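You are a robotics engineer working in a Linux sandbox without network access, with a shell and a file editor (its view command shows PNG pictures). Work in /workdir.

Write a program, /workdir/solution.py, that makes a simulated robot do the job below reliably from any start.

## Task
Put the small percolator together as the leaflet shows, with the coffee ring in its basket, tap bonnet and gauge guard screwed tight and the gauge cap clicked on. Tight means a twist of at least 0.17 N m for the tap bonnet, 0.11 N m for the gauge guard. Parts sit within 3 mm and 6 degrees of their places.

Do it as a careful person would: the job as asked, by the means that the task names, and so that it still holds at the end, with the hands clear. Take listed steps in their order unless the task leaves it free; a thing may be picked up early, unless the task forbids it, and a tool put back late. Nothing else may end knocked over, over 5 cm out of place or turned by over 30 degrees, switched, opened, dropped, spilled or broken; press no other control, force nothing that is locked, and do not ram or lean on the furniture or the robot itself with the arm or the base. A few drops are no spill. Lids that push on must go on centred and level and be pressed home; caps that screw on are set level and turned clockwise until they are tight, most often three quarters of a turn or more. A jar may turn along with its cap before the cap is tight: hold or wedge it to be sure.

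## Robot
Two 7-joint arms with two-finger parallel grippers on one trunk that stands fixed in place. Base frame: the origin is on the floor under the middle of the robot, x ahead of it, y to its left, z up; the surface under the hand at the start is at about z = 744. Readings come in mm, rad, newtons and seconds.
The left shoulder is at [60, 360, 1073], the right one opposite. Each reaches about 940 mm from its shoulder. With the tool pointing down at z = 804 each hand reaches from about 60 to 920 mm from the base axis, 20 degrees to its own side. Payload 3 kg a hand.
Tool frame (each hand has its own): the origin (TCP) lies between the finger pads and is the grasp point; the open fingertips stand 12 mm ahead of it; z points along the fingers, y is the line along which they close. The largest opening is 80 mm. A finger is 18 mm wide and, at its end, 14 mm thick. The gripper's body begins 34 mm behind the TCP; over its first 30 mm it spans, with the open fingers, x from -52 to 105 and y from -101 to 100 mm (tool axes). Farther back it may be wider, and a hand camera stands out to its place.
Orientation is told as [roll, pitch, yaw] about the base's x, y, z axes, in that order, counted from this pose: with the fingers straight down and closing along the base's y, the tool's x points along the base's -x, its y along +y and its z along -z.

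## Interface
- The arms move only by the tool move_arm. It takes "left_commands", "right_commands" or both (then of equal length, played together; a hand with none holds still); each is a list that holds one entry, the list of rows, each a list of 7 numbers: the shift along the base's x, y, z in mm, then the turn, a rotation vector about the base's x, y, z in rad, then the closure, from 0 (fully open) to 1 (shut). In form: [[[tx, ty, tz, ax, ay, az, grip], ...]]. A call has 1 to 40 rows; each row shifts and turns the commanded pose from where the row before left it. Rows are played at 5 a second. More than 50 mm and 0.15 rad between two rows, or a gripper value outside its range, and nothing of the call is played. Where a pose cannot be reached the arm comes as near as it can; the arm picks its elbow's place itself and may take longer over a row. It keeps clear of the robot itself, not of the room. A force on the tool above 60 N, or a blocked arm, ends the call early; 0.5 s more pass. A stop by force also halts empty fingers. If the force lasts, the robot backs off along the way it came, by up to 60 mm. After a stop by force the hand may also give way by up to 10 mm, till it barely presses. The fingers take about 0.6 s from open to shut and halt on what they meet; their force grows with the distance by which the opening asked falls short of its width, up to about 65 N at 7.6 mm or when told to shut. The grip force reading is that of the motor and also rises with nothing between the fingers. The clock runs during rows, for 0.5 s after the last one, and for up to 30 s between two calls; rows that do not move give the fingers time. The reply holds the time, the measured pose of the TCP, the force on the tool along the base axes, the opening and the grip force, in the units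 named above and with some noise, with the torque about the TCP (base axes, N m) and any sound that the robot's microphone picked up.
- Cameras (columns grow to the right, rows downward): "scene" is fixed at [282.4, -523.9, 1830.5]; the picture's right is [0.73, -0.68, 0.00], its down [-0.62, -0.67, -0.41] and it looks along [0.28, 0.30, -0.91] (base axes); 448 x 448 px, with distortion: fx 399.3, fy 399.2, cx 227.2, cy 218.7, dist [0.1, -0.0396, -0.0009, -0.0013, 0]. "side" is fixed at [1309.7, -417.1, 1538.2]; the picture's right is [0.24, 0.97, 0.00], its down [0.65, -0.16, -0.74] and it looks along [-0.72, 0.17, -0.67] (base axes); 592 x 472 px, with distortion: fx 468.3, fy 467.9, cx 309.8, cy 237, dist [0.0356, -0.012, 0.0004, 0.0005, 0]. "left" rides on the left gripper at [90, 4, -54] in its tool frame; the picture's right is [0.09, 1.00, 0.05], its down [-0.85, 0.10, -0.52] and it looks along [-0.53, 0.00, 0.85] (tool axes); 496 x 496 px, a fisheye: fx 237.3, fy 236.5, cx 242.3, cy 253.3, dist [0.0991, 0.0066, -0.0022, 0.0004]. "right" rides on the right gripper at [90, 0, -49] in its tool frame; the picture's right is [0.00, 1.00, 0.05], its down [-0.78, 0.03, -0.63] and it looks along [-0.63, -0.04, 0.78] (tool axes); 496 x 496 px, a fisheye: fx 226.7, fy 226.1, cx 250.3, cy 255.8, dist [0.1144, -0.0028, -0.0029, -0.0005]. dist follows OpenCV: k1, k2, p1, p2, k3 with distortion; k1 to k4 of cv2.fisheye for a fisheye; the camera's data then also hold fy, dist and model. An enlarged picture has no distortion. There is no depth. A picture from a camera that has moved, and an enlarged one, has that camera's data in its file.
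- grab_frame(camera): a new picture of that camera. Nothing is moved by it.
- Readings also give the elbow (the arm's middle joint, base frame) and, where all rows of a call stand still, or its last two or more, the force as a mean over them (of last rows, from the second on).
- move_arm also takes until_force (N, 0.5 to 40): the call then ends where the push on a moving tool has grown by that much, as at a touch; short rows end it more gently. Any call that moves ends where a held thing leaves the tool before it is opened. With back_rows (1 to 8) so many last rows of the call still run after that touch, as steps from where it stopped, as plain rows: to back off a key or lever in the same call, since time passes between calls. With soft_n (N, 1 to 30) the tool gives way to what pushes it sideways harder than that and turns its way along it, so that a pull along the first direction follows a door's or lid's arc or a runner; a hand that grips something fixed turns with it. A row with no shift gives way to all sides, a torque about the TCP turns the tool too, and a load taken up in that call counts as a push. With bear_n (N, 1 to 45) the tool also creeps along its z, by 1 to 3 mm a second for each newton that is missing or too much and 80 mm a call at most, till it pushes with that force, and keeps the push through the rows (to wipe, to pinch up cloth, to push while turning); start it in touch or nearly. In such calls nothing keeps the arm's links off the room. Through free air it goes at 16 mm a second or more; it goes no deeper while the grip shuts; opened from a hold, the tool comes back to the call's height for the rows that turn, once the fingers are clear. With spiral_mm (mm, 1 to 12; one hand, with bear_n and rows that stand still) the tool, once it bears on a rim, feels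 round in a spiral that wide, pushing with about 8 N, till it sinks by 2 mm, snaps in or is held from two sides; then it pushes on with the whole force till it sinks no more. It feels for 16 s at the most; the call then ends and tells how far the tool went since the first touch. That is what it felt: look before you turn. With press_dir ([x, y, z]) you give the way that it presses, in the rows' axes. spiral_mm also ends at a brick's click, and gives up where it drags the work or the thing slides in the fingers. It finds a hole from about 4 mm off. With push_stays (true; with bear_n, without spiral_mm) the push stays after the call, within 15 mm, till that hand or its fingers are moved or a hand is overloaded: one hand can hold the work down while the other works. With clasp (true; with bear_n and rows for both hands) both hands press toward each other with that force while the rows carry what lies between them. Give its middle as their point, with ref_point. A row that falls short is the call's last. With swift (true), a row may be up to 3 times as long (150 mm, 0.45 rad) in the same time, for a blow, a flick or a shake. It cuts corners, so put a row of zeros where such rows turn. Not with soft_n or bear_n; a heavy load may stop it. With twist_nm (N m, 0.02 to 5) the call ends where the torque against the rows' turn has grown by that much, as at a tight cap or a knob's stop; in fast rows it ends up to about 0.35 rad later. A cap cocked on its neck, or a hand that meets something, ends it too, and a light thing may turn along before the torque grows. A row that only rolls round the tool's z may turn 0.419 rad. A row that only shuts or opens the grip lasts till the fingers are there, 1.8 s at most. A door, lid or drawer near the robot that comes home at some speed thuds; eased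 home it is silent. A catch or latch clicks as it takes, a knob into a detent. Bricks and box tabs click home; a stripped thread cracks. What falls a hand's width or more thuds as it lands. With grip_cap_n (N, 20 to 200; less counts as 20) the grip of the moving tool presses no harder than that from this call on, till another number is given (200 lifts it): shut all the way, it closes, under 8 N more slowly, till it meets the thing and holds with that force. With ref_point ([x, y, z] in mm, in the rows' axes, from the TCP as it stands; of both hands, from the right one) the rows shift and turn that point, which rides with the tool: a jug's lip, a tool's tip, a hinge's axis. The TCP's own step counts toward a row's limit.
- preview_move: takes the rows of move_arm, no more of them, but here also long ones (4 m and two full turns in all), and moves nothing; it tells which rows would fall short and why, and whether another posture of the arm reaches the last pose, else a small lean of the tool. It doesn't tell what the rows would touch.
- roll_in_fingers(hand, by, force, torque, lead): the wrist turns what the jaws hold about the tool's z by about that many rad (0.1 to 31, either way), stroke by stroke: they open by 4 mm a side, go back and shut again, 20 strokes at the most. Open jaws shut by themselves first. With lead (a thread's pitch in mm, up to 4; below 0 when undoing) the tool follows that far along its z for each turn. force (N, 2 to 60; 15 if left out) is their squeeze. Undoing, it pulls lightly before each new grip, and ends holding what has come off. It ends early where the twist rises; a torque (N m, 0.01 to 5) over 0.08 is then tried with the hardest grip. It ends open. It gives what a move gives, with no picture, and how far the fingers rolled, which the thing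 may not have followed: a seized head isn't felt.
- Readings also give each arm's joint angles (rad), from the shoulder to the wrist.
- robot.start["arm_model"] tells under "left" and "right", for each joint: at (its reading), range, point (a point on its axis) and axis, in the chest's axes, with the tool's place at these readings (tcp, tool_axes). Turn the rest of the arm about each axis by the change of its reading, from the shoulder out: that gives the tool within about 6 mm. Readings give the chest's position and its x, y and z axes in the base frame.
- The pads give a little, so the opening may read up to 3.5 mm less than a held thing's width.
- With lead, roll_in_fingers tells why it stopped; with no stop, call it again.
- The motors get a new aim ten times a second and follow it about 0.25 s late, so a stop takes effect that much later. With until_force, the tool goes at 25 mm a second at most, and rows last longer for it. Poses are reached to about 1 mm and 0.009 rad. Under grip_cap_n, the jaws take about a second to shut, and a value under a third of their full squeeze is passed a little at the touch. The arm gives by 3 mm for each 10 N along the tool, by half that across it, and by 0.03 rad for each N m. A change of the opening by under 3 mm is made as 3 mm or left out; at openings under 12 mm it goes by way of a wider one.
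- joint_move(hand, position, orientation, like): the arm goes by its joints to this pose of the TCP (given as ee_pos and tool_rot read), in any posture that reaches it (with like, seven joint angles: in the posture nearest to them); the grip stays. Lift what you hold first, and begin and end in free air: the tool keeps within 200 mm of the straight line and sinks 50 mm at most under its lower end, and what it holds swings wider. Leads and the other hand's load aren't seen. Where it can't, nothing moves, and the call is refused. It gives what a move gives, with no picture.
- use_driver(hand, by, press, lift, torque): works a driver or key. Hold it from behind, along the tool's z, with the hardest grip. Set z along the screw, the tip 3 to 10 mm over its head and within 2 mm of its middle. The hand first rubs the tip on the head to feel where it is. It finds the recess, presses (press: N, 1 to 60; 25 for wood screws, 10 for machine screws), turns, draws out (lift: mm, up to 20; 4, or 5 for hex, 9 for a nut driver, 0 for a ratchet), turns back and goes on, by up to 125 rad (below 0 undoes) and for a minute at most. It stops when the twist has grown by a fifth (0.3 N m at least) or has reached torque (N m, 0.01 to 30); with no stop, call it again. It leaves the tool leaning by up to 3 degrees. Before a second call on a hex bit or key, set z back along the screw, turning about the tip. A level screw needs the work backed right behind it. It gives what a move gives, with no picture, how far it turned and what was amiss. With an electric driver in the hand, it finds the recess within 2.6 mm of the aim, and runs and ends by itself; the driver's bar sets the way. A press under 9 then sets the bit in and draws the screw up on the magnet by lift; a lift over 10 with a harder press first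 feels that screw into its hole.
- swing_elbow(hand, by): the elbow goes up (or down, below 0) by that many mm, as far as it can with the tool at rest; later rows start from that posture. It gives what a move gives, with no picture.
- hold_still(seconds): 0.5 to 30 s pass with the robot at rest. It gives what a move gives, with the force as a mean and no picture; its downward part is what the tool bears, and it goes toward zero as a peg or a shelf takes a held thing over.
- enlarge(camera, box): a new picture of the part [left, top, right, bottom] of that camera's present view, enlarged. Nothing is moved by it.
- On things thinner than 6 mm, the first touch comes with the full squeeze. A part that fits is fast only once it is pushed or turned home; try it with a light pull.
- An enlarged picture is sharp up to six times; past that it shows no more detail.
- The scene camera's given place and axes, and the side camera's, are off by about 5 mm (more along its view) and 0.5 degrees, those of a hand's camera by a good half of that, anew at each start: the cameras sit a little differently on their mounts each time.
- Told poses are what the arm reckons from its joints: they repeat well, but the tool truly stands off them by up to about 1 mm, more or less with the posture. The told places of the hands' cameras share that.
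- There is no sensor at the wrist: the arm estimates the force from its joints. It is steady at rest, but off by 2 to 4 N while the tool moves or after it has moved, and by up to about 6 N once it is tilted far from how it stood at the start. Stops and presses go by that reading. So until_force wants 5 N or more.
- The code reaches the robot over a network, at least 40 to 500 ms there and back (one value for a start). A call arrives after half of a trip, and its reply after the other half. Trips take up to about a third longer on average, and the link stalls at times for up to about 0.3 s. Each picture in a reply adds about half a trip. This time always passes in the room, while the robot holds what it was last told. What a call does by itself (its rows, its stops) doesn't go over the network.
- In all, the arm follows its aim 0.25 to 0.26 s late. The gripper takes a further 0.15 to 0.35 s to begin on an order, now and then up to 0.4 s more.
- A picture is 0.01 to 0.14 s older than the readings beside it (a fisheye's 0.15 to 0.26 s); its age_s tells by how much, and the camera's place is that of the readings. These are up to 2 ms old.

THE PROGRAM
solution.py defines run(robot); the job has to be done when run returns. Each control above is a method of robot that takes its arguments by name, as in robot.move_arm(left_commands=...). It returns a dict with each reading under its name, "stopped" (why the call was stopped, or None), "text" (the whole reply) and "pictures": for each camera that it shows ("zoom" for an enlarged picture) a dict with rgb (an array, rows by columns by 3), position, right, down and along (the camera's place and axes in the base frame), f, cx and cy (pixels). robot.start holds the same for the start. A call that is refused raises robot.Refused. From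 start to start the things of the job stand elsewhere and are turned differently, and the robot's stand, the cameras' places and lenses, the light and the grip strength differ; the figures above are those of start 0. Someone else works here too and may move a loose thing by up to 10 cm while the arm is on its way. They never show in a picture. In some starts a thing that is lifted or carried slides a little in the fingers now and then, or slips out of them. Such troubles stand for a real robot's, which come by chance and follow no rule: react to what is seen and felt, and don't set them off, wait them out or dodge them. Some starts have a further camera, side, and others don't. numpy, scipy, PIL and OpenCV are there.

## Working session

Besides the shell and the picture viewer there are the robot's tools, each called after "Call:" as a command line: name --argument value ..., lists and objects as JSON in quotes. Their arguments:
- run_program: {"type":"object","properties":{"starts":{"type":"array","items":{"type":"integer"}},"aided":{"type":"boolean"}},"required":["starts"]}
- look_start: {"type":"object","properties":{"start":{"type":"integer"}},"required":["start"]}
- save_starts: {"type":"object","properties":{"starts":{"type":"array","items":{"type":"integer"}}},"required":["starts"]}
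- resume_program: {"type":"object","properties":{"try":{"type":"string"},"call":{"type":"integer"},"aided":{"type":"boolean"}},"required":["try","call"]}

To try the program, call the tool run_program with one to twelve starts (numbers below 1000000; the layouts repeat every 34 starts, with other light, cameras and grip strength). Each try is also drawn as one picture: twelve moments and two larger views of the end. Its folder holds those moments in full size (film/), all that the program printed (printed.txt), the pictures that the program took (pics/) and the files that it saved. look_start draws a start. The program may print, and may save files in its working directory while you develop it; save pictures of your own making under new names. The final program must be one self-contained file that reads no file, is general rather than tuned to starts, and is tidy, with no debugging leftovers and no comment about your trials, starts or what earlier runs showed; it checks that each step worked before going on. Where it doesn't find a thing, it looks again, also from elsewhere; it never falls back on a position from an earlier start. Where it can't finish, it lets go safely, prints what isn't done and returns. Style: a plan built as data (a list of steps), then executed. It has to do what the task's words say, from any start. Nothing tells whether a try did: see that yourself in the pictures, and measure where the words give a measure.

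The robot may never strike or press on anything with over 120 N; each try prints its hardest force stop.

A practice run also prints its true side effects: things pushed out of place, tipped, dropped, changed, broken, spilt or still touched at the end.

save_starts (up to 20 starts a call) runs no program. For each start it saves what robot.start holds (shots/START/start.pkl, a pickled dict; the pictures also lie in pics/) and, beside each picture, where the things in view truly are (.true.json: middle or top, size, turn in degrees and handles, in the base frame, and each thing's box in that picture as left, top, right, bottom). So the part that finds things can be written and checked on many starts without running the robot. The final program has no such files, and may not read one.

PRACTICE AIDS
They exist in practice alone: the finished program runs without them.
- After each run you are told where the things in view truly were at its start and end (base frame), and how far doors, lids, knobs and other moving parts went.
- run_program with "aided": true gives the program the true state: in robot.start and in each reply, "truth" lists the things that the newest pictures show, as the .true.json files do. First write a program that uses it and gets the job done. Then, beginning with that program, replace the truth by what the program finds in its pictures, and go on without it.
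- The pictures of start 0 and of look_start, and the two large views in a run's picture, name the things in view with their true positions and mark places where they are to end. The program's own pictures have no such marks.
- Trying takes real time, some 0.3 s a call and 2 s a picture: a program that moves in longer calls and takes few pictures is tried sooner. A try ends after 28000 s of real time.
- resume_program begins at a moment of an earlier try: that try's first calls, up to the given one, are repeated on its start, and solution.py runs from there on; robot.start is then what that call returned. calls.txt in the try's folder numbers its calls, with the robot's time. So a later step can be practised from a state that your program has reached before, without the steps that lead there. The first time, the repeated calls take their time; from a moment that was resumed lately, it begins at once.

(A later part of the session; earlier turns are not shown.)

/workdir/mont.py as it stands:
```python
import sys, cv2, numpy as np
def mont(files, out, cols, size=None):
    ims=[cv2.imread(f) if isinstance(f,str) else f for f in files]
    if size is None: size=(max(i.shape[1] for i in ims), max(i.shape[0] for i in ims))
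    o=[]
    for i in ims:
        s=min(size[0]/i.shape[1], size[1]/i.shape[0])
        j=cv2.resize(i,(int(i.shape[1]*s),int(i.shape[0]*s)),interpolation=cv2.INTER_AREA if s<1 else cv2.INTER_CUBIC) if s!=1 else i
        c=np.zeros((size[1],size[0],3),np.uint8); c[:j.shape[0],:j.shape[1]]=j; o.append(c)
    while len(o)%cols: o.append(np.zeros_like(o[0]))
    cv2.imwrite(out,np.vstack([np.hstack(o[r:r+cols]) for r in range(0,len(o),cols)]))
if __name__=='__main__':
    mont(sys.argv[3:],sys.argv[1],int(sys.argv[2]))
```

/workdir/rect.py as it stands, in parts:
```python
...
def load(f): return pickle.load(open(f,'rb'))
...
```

Call:
run_program --starts '[0,1,4,9,12,13,14,16,21,27,29,31]' --aided true

```text
start 0: the program ran to its end; ended at 16 s after 26 calls; force stops 0; side effects: none; picture: runs/010_start0/film.png
truly, at the start (base frame, mm): pump stem middle [707.0, -54.0, 823.0], turned 0.0 degrees; stem spring middle [697.0, -12.0, 756.0], turned 19.0 degrees; coffee basket middle [740.0, 83.0, 772.0], turned 133.0 degrees; coffee filter ring middle [478.0, -462.0, 757.0], turned 56.0 degrees; spreader plate middle [569.0, 26.0, 756.0], turned 33.0 degrees; percolator lid middle [576.0, -596.0, 771.0], turned 109.0 degrees; tap seat cup middle [655.0, 106.0, 767.0], turned -18.0 degrees; tap spring middle [787.0, -108.0, 751.0], turned -56.0 degrees; sight tube middle [574.0, -481.0, 811.0], turned -112.0 degrees; tap bonnet middle [608.0, 154.0, 776.0], turned 142.0 degrees; gauge guard middle [634.0, -493.0, 810.0], turned -133.0 degrees; gauge cap middle [445.0, -557.0, 760.0], turned -169.0 degrees; small percolator middle [674.0, -275.0, 856.0], turned -126.0 degrees; basket tray middle [658.0, 59.0, 750.0], turned -113.0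 degrees; lid tray middle [544.0, -561.0, 756.0], turned -99.0 degrees
truly, at the end (base frame, mm): pump stem middle [707.0, -54.0, 823.0], turned 0.0 degrees; stem spring middle [697.0, -12.0, 756.0], turned 19.0 degrees; coffee basket middle [740.0, 83.0, 772.0], turned 133.0 degrees; coffee filter ring middle [478.0, -462.0, 757.0], turned 56.0 degrees; spreader plate middle [569.0, 26.0, 756.0], turned 33.0 degrees; percolator lid middle [576.0, -596.0, 771.0], turned 109.0 degrees; tap seat cup middle [655.0, 106.0, 767.0], turned -18.0 degrees; tap spring middle [787.0, -108.0, 751.0], turned -56.0 degrees; sight tube middle [574.0, -481.0, 811.0], turned -112.0 degrees; tap bonnet middle [608.0, 154.0, 776.0], turned 142.0 degrees; gauge guard middle [634.0, -493.0, 810.0], turned -133.0 degrees; gauge cap middle [445.0, -557.0, 760.0], turned -169.0 degrees; lid tray middle [544.0, -561.0, 756.0], turned -99.0 degrees; basket tray middle [658.0, 59.0, 750.0], turned -113.0 degrees

start 1: the program ran to its end; ended at 23 s after 26 calls; force stops 0; side effects: none; picture: runs/010_start1/film.png
truly, at the start (base frame, mm): pump stem middle [741.0, 71.0, 814.0], turned -160.0 degrees; stem spring middle [679.0, 72.0, 747.0], turned -55.0 degrees; coffee basket middle [755.0, 207.0, 763.0], turned -119.0 degrees; coffee filter ring middle [512.0, -327.0, 748.0], turned -25.0 degrees; spreader plate middle [606.0, 147.0, 747.0], turned 80.0 degrees; percolator lid middle [574.0, -486.0, 762.0], turned -84.0 degrees; tap seat cup middle [642.0, 242.0, 758.0], turned -108.0 degrees; tap spring middle [669.0, 344.0, 742.0], turned 4.0 degrees; sight tube middle [606.0, -336.0, 802.0], turned -15.0 degrees; tap bonnet middle [604.0,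 253.0, 767.0], turned 100.0 degrees; gauge guard middle [673.0, -358.0, 801.0], turned 170.0 degrees; gauge cap middle [438.0, -393.0, 751.0], turned 28.0 degrees; small percolator middle [675.0, -131.0, 847.0], turned -54.0 degrees; lid tray middle [547.0, -421.0, 747.0], turned -108.0 degrees; basket tray middle [676.0, 177.0, 741.0], turned -105.0 degrees
truly, at the end (base frame, mm): pump stem middle [741.0, 71.0, 814.0], turned -160.0 degrees; stem spring middle [679.0, 72.0, 747.0], turned -55.0 degrees; coffee basket middle [755.0, 207.0, 763.0], turned -119.0 degrees; coffee filter ring middle [512.0, -327.0, 748.0], turned -25.0 degrees; spreader plate middle [606.0, 147.0, 747.0], turned 80.0 degrees; percolator lid middle [574.0, -486.0, 762.0], turned -84.0 degrees; tap seat cup middle [642.0, 242.0, 758.0], turned -108.0 degrees; tap spring middle [669.0, 344.0, 742.0], turned 4.0 degrees; sight tube middle [606.0, -336.0, 802.0], turned -15.0 degrees; tap bonnet middle [604.0, 253.0, 767.0], turned 100.0 degrees; gauge guard middle [673.0, -358.0, 801.0], turned 170.0 degrees; gauge cap middle [438.0, -393.0, 751.0], turned 28.0 degrees; lid tray middle [547.0, -421.0, 747.0], turned -108.0 degrees; basket tray middle [676.0, 177.0, 741.0], turned -105.0 degrees

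start 4: the program ran to its end; ended at 21 s after 26 calls; force stops 0; side effects: none; picture: runs/010_start4/film.png
truly, at the start (base frame, mm): pump stem middle [672.0, 83.0, 828.0], turned 34.0 degrees; stem spring middle [641.0, 52.0, 761.0], turned 168.0 degrees; coffee basket middle [676.0, 194.0, 777.0], turned -53.0 degrees; coffee filter ring middle [588.0, -414.0, 762.0], turned -168.0 degrees; spreader plate middle [558.0, 83.0, 761.0], turned 76.0 degrees; percolator lid middle [739.0, -463.0, 776.0], turned -83.0 degrees; tap seat cup middle [640.0, 304.0, 768.0], turned 22.0 degrees; tap spring middle [776.0, 118.0, 756.0], turned -148.0 degrees; sight tube middle [697.0, -326.0, 816.0], turned -166.0 degrees; tap bonnet middle [563.0, 199.0, 769.0], turned 151.0 degrees; gauge guard middle [753.0, -326.0, 815.0], turned -152.0 degrees; gauge cap middle [622.0, -518.0, 765.0], turned -149.0 degrees; small percolator middle [731.0, -143.0, 861.0], turned -32.0 degrees; basket tray middle [614.0, 137.0, 755.0], turned -91.0 degrees; lid tray middle [691.0, -453.0, 761.0], turned -71.0 degrees
truly, at the end (base frame, mm): pump stem middle [672.0, 83.0, 828.0], turned 34.0 degrees; stem spring middle [641.0, 52.0, 761.0], turned 168.0 degrees; coffee basket middle [676.0, 194.0, 777.0], turned -53.0 degrees; coffee filter ring middle [588.0, -414.0, 762.0], turned -168.0 degrees; spreader plate middle [558.0, 83.0, 761.0], turned 76.0 degrees; percolator lid middle [739.0, -463.0, 776.0], turned -83.0 degrees; tap seat cup middle [640.0, 304.0, 768.0], turned 22.0 degrees; tap spring middle [776.0, 118.0, 756.0], turned -148.0 degrees; sight tube middle [697.0, -326.0, 816.0], turned -166.0 degrees; tap bonnet middle [563.0, 199.0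, 769.0], turned 151.0 degrees; gauge guard middle [753.0, -326.0, 815.0], turned -152.0 degrees; gauge cap middle [622.0, -518.0, 765.0], turned -149.0 degrees; basket tray middle [614.0, 137.0, 755.0], turned -91.0 degrees; lid tray middle [691.0, -453.0, 761.0], turned -71.0 degrees

start 9: the program ran to its end; ended at 14 s after 26 calls; force stops 0; side effects: none; picture: runs/010_start9/film.png
truly, at the start (base frame, mm): pump stem middle [731.0, -142.0, 813.0], turned -84.0 degrees; stem spring middle [673.0, -162.0, 746.0], turned -134.0 degrees; coffee basket middle [698.0, -6.0, 762.0], turned 90.0 degrees; coffee filter ring middle [507.0, -521.0, 747.0], turned -29.0 degrees; spreader plate middle [590.0, -106.0, 746.0], turned 1.0 degrees; percolator lid middle [563.0, -682.0, 761.0], turned 36.0 degrees; tap seat cup middle [714.0, -93.0, 757.0], turned 5.0 degrees; tap spring middle [745.0, -106.0, 745.0], turned 47.0 degrees; sight tube middle [605.0, -552.0, 801.0], turned -123.0 degrees; tap bonnet middle [568.0, 66.0, 754.0], turned 86.0 degrees; gauge guard middle [657.0, -565.0, 800.0], turned 162.0 degrees; gauge cap middle [410.0, -647.0, 750.0], turned 82.0 degrees; lid tray middle [546.0, -608.0, 746.0], turned -120.0 degrees; small percolator middle [692.0, -357.0, 846.0], turned -73.0 degrees; basket tray middle [652.0, -47.0, 740.0], turned -97.0 degrees
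truly, at the end (base frame, mm): pump stem middle [731.0, -142.0, 813.0], turned -84.0 degrees; stem spring middle [673.0, -162.0, 746.0], turned -134.0 degrees; coffee basket middle [698.0, -6.0, 762.0], turned 90.0 degrees; coffee filter ring middle [507.0, -521.0, 747.0], turned -29.0 degrees; spreader plate middle [590.0, -106.0, 746.0], turned 1.0 degrees; percolator lid middle [563.0, -682.0, 761.0], turned 36.0 degrees; tap seat cup middle [714.0, -93.0, 757.0], turned 5.0 degrees; tap spring middle [745.0, -106.0, 745.0], turned 47.0 degrees; sight tube middle [605.0, -552.0, 801.0], turned -123.0 degrees; tap bonnet middle [568.0, 66.0, 754.0], turned 86.0 degrees; gauge guard middle [657.0, -565.0, 800.0], turned 162.0 degrees; gauge cap middle [410.0, -647.0, 750.0], turned 82.0 degrees; basket tray middle [652.0, -47.0, 740.0], turned -97.0 degrees; lid tray middle [546.0, -608.0, 746.0], turned -120.0 degrees

start 12: the program ran to its end; ended at 16 s after 26 calls; force stops 0; side effects: none; picture: runs/010_start12/film.png
truly, at the start (base frame, mm): pump stem middle [686.0, 118.0, 812.0], turned 107.0 degrees; stem spring middle [634.0, 125.0, 745.0], turned 75.0 degrees; coffee basket middle [648.0, 242.0, 761.0], turned 26.0 degrees; coffee filter ring middle [561.0, -398.0, 746.0], turned -83.0 degrees; spreader plate middle [527.0, 159.0, 745.0], turned 109.0 degrees; percolator lid middle [714.0, -453.0, 760.0], turned 81.0 degrees; tap seat cup middle [465.0, 319.0, 756.0], turned 53.0 degrees; tap spring middle [497.0, 318.0, 744.0], turned 85.0 degrees; sight tube middle [663.0, -346.0, 800.0], turned -49.0 degrees; tap bonnet middle [501.0, 260.0, 753.0], turned 26.0 degrees; gauge guard middle [706.0, -320.0, 799.0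], turned -123.0 degrees; gauge cap middle [563.0, -557.0, 749.0], turned -94.0 degrees; small percolator middle [704.0, -125.0, 845.0], turned -45.0 degrees; basket tray middle [592.0, 198.0, 739.0], turned -87.0 degrees
truly, at the end (base frame, mm): pump stem middle [686.0, 118.0, 812.0], turned 107.0 degrees; stem spring middle [634.0, 125.0, 745.0], turned 75.0 degrees; coffee basket middle [648.0, 242.0, 761.0], turned 26.0 degrees; coffee filter ring middle [561.0, -398.0, 746.0], turned -83.0 degrees; spreader plate middle [527.0, 159.0, 745.0], turned 109.0 degrees; percolator lid middle [714.0, -453.0, 760.0], turned 81.0 degrees; tap seat cup middle [465.0, 319.0, 756.0], turned 53.0 degrees; tap spring middle [497.0, 318.0, 744.0], turned 85.0 degrees; sight tube middle [663.0, -346.0, 800.0], turned -49.0 degrees; tap bonnet middle [501.0, 260.0, 753.0], turned 26.0 degrees; gauge guard middle [706.0, -320.0, 799.0], turned -123.0 degrees; gauge cap middle [563.0, -557.0, 749.0], turned -94.0 degrees; lid tray middle [657.0, -450.0, 745.0], turned -77.0 degrees; basket tray middle [592.0, 198.0, 739.0], turned -87.0 degrees

start 13: the program ran to its end; ended at 14 s after 26 calls; force stops 0; side effects: none; picture: runs/010_start13/film.png
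truly, at the start (base frame, mm): pump stem middle [641.0, 106.0, 815.0], turned 56.0 degrees; stem spring middle [600.0, 66.0, 748.0], turned 83.0 degrees; coffee basket middle [563.0, 219.0, 765.0], turned 123.0 degrees; coffee filter ring middle [610.0, -348.0, 749.0], turned -93.0 degrees; spreader plate middle [500.0, 81.0, 748.0], turned -155.0 degrees; percolator lid middle [734.0, -436.0, 764.0], turned -130.0 degrees; tap seat cup middle [675.0, 243.0, 756.0], turned -57.0 degrees; tap spring middle [466.0, 311.0, 743.0], turned 15.0 degrees; sight tube middle [734.0, -298.0, 804.0], turned 144.0 degrees; tap bonnet middle [372.0, 218.0, 758.0], turned -25.0 degrees; gauge guard middle [763.0, -293.0, 803.0], turned -63.0 degrees; gauge cap middle [610.0, -474.0, 752.0], turned 100.0 degrees; basket tray middle [525.0, 151.0, 742.0], turned -68.0 degrees; small percolator middle [638.0, -110.0, 849.0], turned -113.0 degrees; percolator leaflet middle [837.0, 241.0, 869.0], turned -65.0 degrees
truly, at the end (base frame, mm): pump stem middle [641.0, 106.0, 815.0], turned 56.0 degrees; stem spring middle [600.0, 66.0, 748.0], turned 83.0 degrees; coffee basket middle [563.0, 219.0, 765.0], turned 123.0 degrees; coffee filter ring middle [610.0, -348.0, 749.0], turned -93.0 degrees; spreader plate middle [500.0, 81.0, 748.0], turned -155.0 degrees; percolator lid middle [734.0, -436.0, 764.0], turned -130.0 degrees; tap seat cup middle [675.0, 243.0, 756.0], turned -57.0 degrees; tap spring middle [466.0, 311.0, 743.0], turned 15.0 degrees; sight tube middle [734.0, -298.0, 804.0], turned 144.0 degrees; tap bonnet middle [372.0, 218.0, 758.0], turned -25.0 degrees; gauge guard middle [763.0, -293.0, 803.0], turned -63.0 degrees; gauge cap middle [610.0, -474.0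, 752.0], turned 100.0 degrees; basket tray middle [525.0, 151.0, 742.0], turned -68.0 degrees; lid tray middle [709.0, -418.0, 748.0], turned -80.0 degrees

start 14: the program ran to its end; ended at 16 s after 26 calls; force stops 0; side effects: none; picture: runs/010_start14/film.png
truly, at the start (base frame, mm): pump stem middle [570.0, 200.0, 821.0], turned -84.0 degrees; stem spring middle [603.0, 199.0, 754.0], turned 131.0 degrees; coffee basket middle [507.0, 321.0, 771.0], turned -167.0 degrees; coffee filter ring middle [488.0, -237.0, 755.0], turned 163.0 degrees; spreader plate middle [424.0, 182.0, 754.0], turned -165.0 degrees; percolator lid middle [630.0, -339.0, 770.0], turned 32.0 degrees; tap seat cup middle [519.0, 202.0, 765.0], turned 114.0 degrees; tap spring middle [393.0, 84.0, 749.0], turned 125.0 degrees; sight tube middle [602.0, -214.0, 810.0], turned -107.0 degrees; tap bonnet middle [393.0, 296.0, 762.0], turned -180.0 degrees; gauge guard middle [636.0, -195.0, 809.0], turned 24.0 degrees; gauge cap middle [459.0, -315.0, 758.0], turned 10.0 degrees; small percolator middle [616.0, 3.0, 855.0], turned -36.0 degrees; lid tray middle [573.0, -295.0, 754.0], turned -85.0 degrees; basket tray middle [462.0, 261.0, 748.0], turned -77.0 degrees; percolator leaflet middle [845.0, 307.0, 875.0], turned -76.0 degrees
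truly, at the end (base frame, mm): pump stem middle [570.0, 200.0, 821.0], turned -84.0 degrees; stem spring middle [603.0, 199.0, 754.0], turned 131.0 degrees; coffee basket middle [507.0, 321.0, 771.0], turned -167.0 degrees; coffee filter ring middle [488.0, -237.0, 755.0], turned 163.0 degrees; spreader plate middle [424.0, 182.0, 754.0], turned -165.0 degrees; percolator lid middle [630.0, -339.0, 770.0], turned 32.0 degrees; tap seat cup middle [519.0, 202.0, 765.0], turned 114.0 degrees; tap spring middle [393.0, 84.0, 749.0], turned 125.0 degrees; sight tube middle [602.0, -214.0, 810.0], turned -107.0 degrees; tap bonnet middle [393.0, 296.0, 762.0], turned -180.0 degrees; gauge guard middle [636.0, -195.0, 809.0], turned 24.0 degrees; gauge cap middle [459.0, -315.0, 758.0], turned 10.0 degrees; basket tray middle [462.0, 261.0, 748.0], turned -77.0 degrees; lid tray middle [573.0, -295.0, 754.0], turned -85.0 degrees

start 16: the program ran to its end; ended at 14 s after 26 calls; force stops 0; side effects: none; picture: runs/010_start16/film.png
truly, at the start (base frame, mm): pump stem middle [549.0, 118.0, 822.0], turned -55.0 degrees; stem spring middle [382.0, 234.0, 755.0], turned -76.0 degrees; coffee basket middle [483.0, 268.0, 772.0], turned 99.0 degrees; coffee filter ring middle [440.0, -320.0, 756.0], turned 51.0 degrees; spreader plate middle [400.0, 136.0, 755.0], turned -35.0 degrees; percolator lid middle [585.0, -396.0, 771.0], turned 84.0 degrees; tap seat cup middle [391.0, 288.0, 766.0], turned 30.0 degrees; tap spring middle [341.0, 243.0, 754.0], turned 33.0 degrees; sight tube middle [535.0, -271.0, 811.0], turned 27.0 degrees; tap bonnet middle [344.0, 281.0, 763.0], turned -176.0 degrees; gauge guard middle [625.0, -270.0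, 810.0], turned 145.0 degrees; gauge cap middle [420.0, -484.0, 759.0], turned -104.0 degrees; basket tray middle [451.0, 193.0, 749.0], turned -84.0 degrees; small percolator middle [581.0, -81.0, 856.0], turned -96.0 degrees; percolator leaflet middle [793.0, 253.0, 876.0], turned -93.0 degrees; lid tray middle [534.0, -378.0, 755.0], turned -85.0 degrees
truly, at the end (base frame, mm): pump stem middle [549.0, 118.0, 822.0], turned -55.0 degrees; stem spring middle [382.0, 234.0, 755.0], turned -76.0 degrees; coffee basket middle [483.0, 268.0, 772.0], turned 99.0 degrees; coffee filter ring middle [440.0, -320.0, 756.0], turned 51.0 degrees; spreader plate middle [400.0, 136.0, 755.0], turned -35.0 degrees; percolator lid middle [585.0, -396.0, 771.0], turned 84.0 degrees; tap seat cup middle [391.0, 288.0, 766.0], turned 30.0 degrees; tap spring middle [341.0, 243.0, 754.0], turned 33.0 degrees; sight tube middle [535.0, -271.0, 811.0], turned 27.0 degrees; tap bonnet middle [344.0, 281.0, 763.0], turned -176.0 degrees; gauge guard middle [625.0, -270.0, 810.0], turned 145.0 degrees; gauge cap middle [420.0, -484.0, 759.0], turned -104.0 degrees; basket tray middle [451.0, 193.0, 749.0], turned -84.0 degrees; lid tray middle [534.0, -378.0, 755.0], turned -85.0 degrees; percolator leaflet middle [793.0, 253.0, 876.0], turned -93.0 degrees

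start 21: the program ran to its end; ended at 13 s after 26 calls; force stops 0; side effects: none; picture: runs/010_start21/film.png
truly, at the start (base frame, mm): pump stem middle [854.0, 22.0, 811.0], turned 141.0 degrees; stem spring middle [823.0, 128.0, 744.0], turned -63.0 degrees; coffee basket middle [888.0, 190.0, 760.0], turned 87.0 degrees; coffee filter ring middle [461.0, -232.0, 745.0], turned 180.0 degrees; spreader plate middle [720.0, 147.0, 744.0], turned 120.0 degrees; percolator lid middle [495.0, -403.0, 759.0], turned -58.0 degrees; tap seat cup middle [791.0, 386.0, 751.0], turned 65.0 degrees; tap spring middle [692.0, 299.0, 739.0], turned -106.0 degrees; sight tube middle [553.0, -262.0, 799.0], turned 135.0 degrees; tap bonnet middle [739.0, 306.0, 764.0], turned 30.0 degrees; gauge guard middle [617.0, -323.0, 798.0], turned -141.0 degrees; gauge cap middle [363.0, -314.0, 748.0], turned 35.0 degrees; small percolator middle [666.0, -118.0, 844.0], turned -129.0 degrees; lid tray middle [477.0, -341.0, 744.0], turned -128.0 degrees; basket tray middle [803.0, 180.0, 738.0], turned -117.0 degrees
truly, at the end (base frame, mm): pump stem middle [854.0, 22.0, 811.0], turned 141.0 degrees; stem spring middle [823.0, 128.0, 744.0], turned -63.0 degrees; coffee basket middle [888.0, 190.0, 760.0], turned 87.0 degrees; coffee filter ring middle [461.0, -232.0, 745.0], turned 180.0 degrees; spreader plate middle [720.0, 147.0, 744.0], turned 120.0 degrees; percolator lid middle [495.0, -403.0, 759.0], turned -58.0 degrees; tap seat cup middle [791.0, 386.0, 751.0], turned 65.0 degrees; tap spring middle [692.0, 299.0, 739.0], turned -106.0 degrees; sight tube middle [553.0, -262.0, 799.0], turned 135.0 degrees; tap bonnet middle [739.0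, 306.0, 764.0], turned 30.0 degrees; gauge guard middle [617.0, -323.0, 798.0], turned -141.0 degrees; gauge cap middle [363.0, -314.0, 748.0], turned 35.0 degrees; lid tray middle [477.0, -341.0, 744.0], turned -128.0 degrees; basket tray middle [803.0, 180.0, 738.0], turned -117.0 degrees

start 27: the program ran to its end; ended at 19 s after 26 calls; force stops 0; side effects: none; picture: runs/010_start27/film.png
truly, at the start (base frame, mm): pump stem middle [791.0, -124.0, 816.0], turned 77.0 degrees; stem spring middle [734.0, -123.0, 749.0], turned -73.0 degrees; coffee basket middle [783.0, 23.0, 765.0], turned -119.0 degrees; coffee filter ring middle [586.0, -509.0, 750.0], turned -162.0 degrees; spreader plate middle [664.0, -62.0, 749.0], turned -128.0 degrees; percolator lid middle [651.0, -654.0, 764.0], turned -3.0 degrees; tap seat cup middle [628.0, 105.0, 760.0], turned 5.0 degrees; tap spring middle [692.0, 22.0, 748.0], turned -28.0 degrees; sight tube middle [677.0, -540.0, 804.0], turned 86.0 degrees; tap bonnet middle [651.0, 71.0, 769.0], turned -15.0 degrees; gauge guard middle [763.0, -558.0, 803.0], turned -108.0 degrees; gauge cap middle [506.0, -581.0, 753.0], turned -45.0 degrees; lid tray middle [627.0, -597.0, 749.0], turned -119.0 degrees; small percolator middle [749.0, -297.0, 849.0], turned -147.0 degrees; basket tray middle [721.0, -23.0, 743.0], turned -102.0 degrees
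truly, at the end (base frame, mm): pump stem middle [791.0, -124.0, 816.0], turned 77.0 degrees; stem spring middle [734.0, -123.0, 749.0], turned -73.0 degrees; coffee basket middle [783.0, 23.0, 765.0], turned -119.0 degrees; coffee filter ring middle [586.0, -509.0, 750.0], turned -162.0 degrees; spreader plate middle [664.0, -62.0, 749.0], turned -128.0 degrees; percolator lid middle [651.0, -654.0, 764.0], turned -3.0 degrees; tap seat cup middle [628.0, 105.0, 760.0], turned 5.0 degrees; tap spring middle [692.0, 22.0, 748.0], turned -28.0 degrees; sight tube middle [677.0, -540.0, 804.0], turned 86.0 degrees; tap bonnet middle [651.0, 71.0, 769.0], turned -15.0 degrees; gauge guard middle [763.0, -558.0, 803.0], turned -108.0 degrees; gauge cap middle [506.0, -581.0, 753.0], turned -45.0 degrees; lid tray middle [627.0, -597.0, 749.0], turned -119.0 degrees; basket tray middle [721.0, -23.0, 743.0], turned -102.0 degrees

start 29: the program ran to its end; ended at 14 s after 26 calls; force stops 0; side effects: none; picture: runs/010_start29/film.png
truly, at the start (base frame, mm): pump stem middle [800.0, -126.0, 823.0], turned 124.0 degrees; stem spring middle [715.0, -186.0, 756.0], turned 3.0 degrees; coffee basket middle [785.0, -4.0, 772.0], turned 70.0 degrees; coffee filter ring middle [473.0, -596.0, 757.0], turned -122.0 degrees; spreader plate middle [633.0, -85.0, 756.0], turned -111.0 degrees; percolator lid middle [599.0, -680.0, 771.0], turned 119.0 degrees; tap seat cup middle [671.0, 48.0, 767.0], turned -138.0 degrees; tap spring middle [602.0, 0.0, 755.0], turned 131.0 degrees; sight tube middle [560.0, -561.0, 811.0], turned -34.0 degrees; tap bonnet middle [628.0, 59.0, 764.0], turned -54.0 degrees; gauge guard middle [670.0, -553.0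, 810.0], turned -95.0 degrees; gauge cap middle [420.0, -764.0, 760.0], turned 63.0 degrees; small percolator middle [637.0, -356.0, 856.0], turned -111.0 degrees; basket tray middle [703.0, -59.0, 750.0], turned -100.0 degrees; lid tray middle [544.0, -661.0, 756.0], turned -92.0 degrees
truly, at the end (base frame, mm): pump stem middle [800.0, -126.0, 823.0], turned 124.0 degrees; stem spring middle [715.0, -186.0, 756.0], turned 3.0 degrees; coffee basket middle [785.0, -4.0, 772.0], turned 70.0 degrees; coffee filter ring middle [473.0, -596.0, 757.0], turned -122.0 degrees; spreader plate middle [633.0, -85.0, 756.0], turned -111.0 degrees; percolator lid middle [599.0, -680.0, 771.0], turned 119.0 degrees; tap seat cup middle [671.0, 48.0, 767.0], turned -138.0 degrees; tap spring middle [602.0, 0.0, 755.0], turned 131.0 degrees; sight tube middle [560.0, -561.0, 811.0], turned -34.0 degrees; tap bonnet middle [628.0, 59.0, 764.0], turned -54.0 degrees; gauge guard middle [670.0, -553.0, 810.0], turned -95.0 degrees; gauge cap middle [420.0, -764.0, 760.0], turned 63.0 degrees; lid tray middle [544.0, -661.0, 756.0], turned -92.0 degrees; basket tray middle [703.0, -59.0, 750.0], turned -100.0 degrees

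start 31: the program ran to its end; ended at 22 s after 26 calls; force stops 0; side effects: none; picture: runs/010_start31/film.png
truly, at the start (base frame, mm): pump stem middle [785.0, -127.0, 820.0], turned -90.0 degrees; stem spring middle [630.0, 112.0, 753.0], turned -97.0 degrees; coffee basket middle [789.0, 7.0, 770.0], turned 129.0 degrees; coffee filter ring middle [506.0, -553.0, 754.0], turned 143.0 degrees; spreader plate middle [643.0, -67.0, 753.0], turned 56.0 degrees; percolator lid middle [612.0, -670.0, 769.0], turned -71.0 degrees; tap seat cup middle [862.0, -108.0, 761.0], turned 94.0 degrees; tap spring middle [735.0, -71.0, 752.0], turned -138.0 degrees; sight tube middle [593.0, -526.0, 809.0], turned 122.0 degrees; tap bonnet middle [621.0, 63.0, 773.0], turned -121.0 degrees; gauge guard middle [688.0, -531.0, 808.0], turned -21.0 degrees; gauge cap middle [488.0, -687.0, 757.0], turned -10.0 degrees; small percolator middle [637.0, -310.0, 854.0], turned -110.0 degrees; basket tray middle [717.0, -24.0, 747.0], turned -103.0 degrees; lid tray middle [580.0, -622.0, 753.0], turned -95.0 degrees
truly, at the end (base frame, mm): pump stem middle [785.0, -127.0, 820.0], turned -90.0 degrees; stem spring middle [630.0, 112.0, 753.0], turned -97.0 degrees; coffee basket middle [789.0, 7.0, 770.0], turned 129.0 degrees; coffee filter ring middle [506.0, -553.0, 754.0], turned 143.0 degrees; spreader plate middle [643.0, -67.0, 753.0], turned 56.0 degrees; percolator lid middle [612.0, -670.0, 769.0], turned -71.0 degrees; tap seat cup middle [862.0, -108.0, 761.0], turned 94.0 degrees; tap spring middle [735.0, -71.0, 752.0], turned -138.0 degrees; sight tube middle [593.0, -526.0, 809.0], turned 122.0 degrees; tap bonnet middle [621.0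, 63.0, 773.0], turned -121.0 degrees; gauge guard middle [688.0, -531.0, 808.0], turned -21.0 degrees; gauge cap middle [488.0, -687.0, 757.0], turned -10.0 degrees; basket tray middle [717.0, -24.0, 747.0], turned -103.0 degrees; lid tray middle [580.0, -622.0, 753.0], turned -95.0 degrees
```

```bash
cd /workdir; du -sh runs; df -h . | tail -1; python3 - <<'E'
import pickle,glob,sys
from mont import mont
o=[]
for R in ['runs/010_start0','runs/010_start13']:
    s=pickle.load(open(R+'/survey.pkl','rb'))
    o+=[s[k][0]['rgb'][:,:,::-1] for k in ['left_1','left_1_00','left_1_01','left_1_10','left_1_11','left_2','left_2_10','right_1_00']]
mont(o,'v/m.png',4)
E
```

```text
547M	runs
/dev/vda        252G  2.1G   80G   3% /
```

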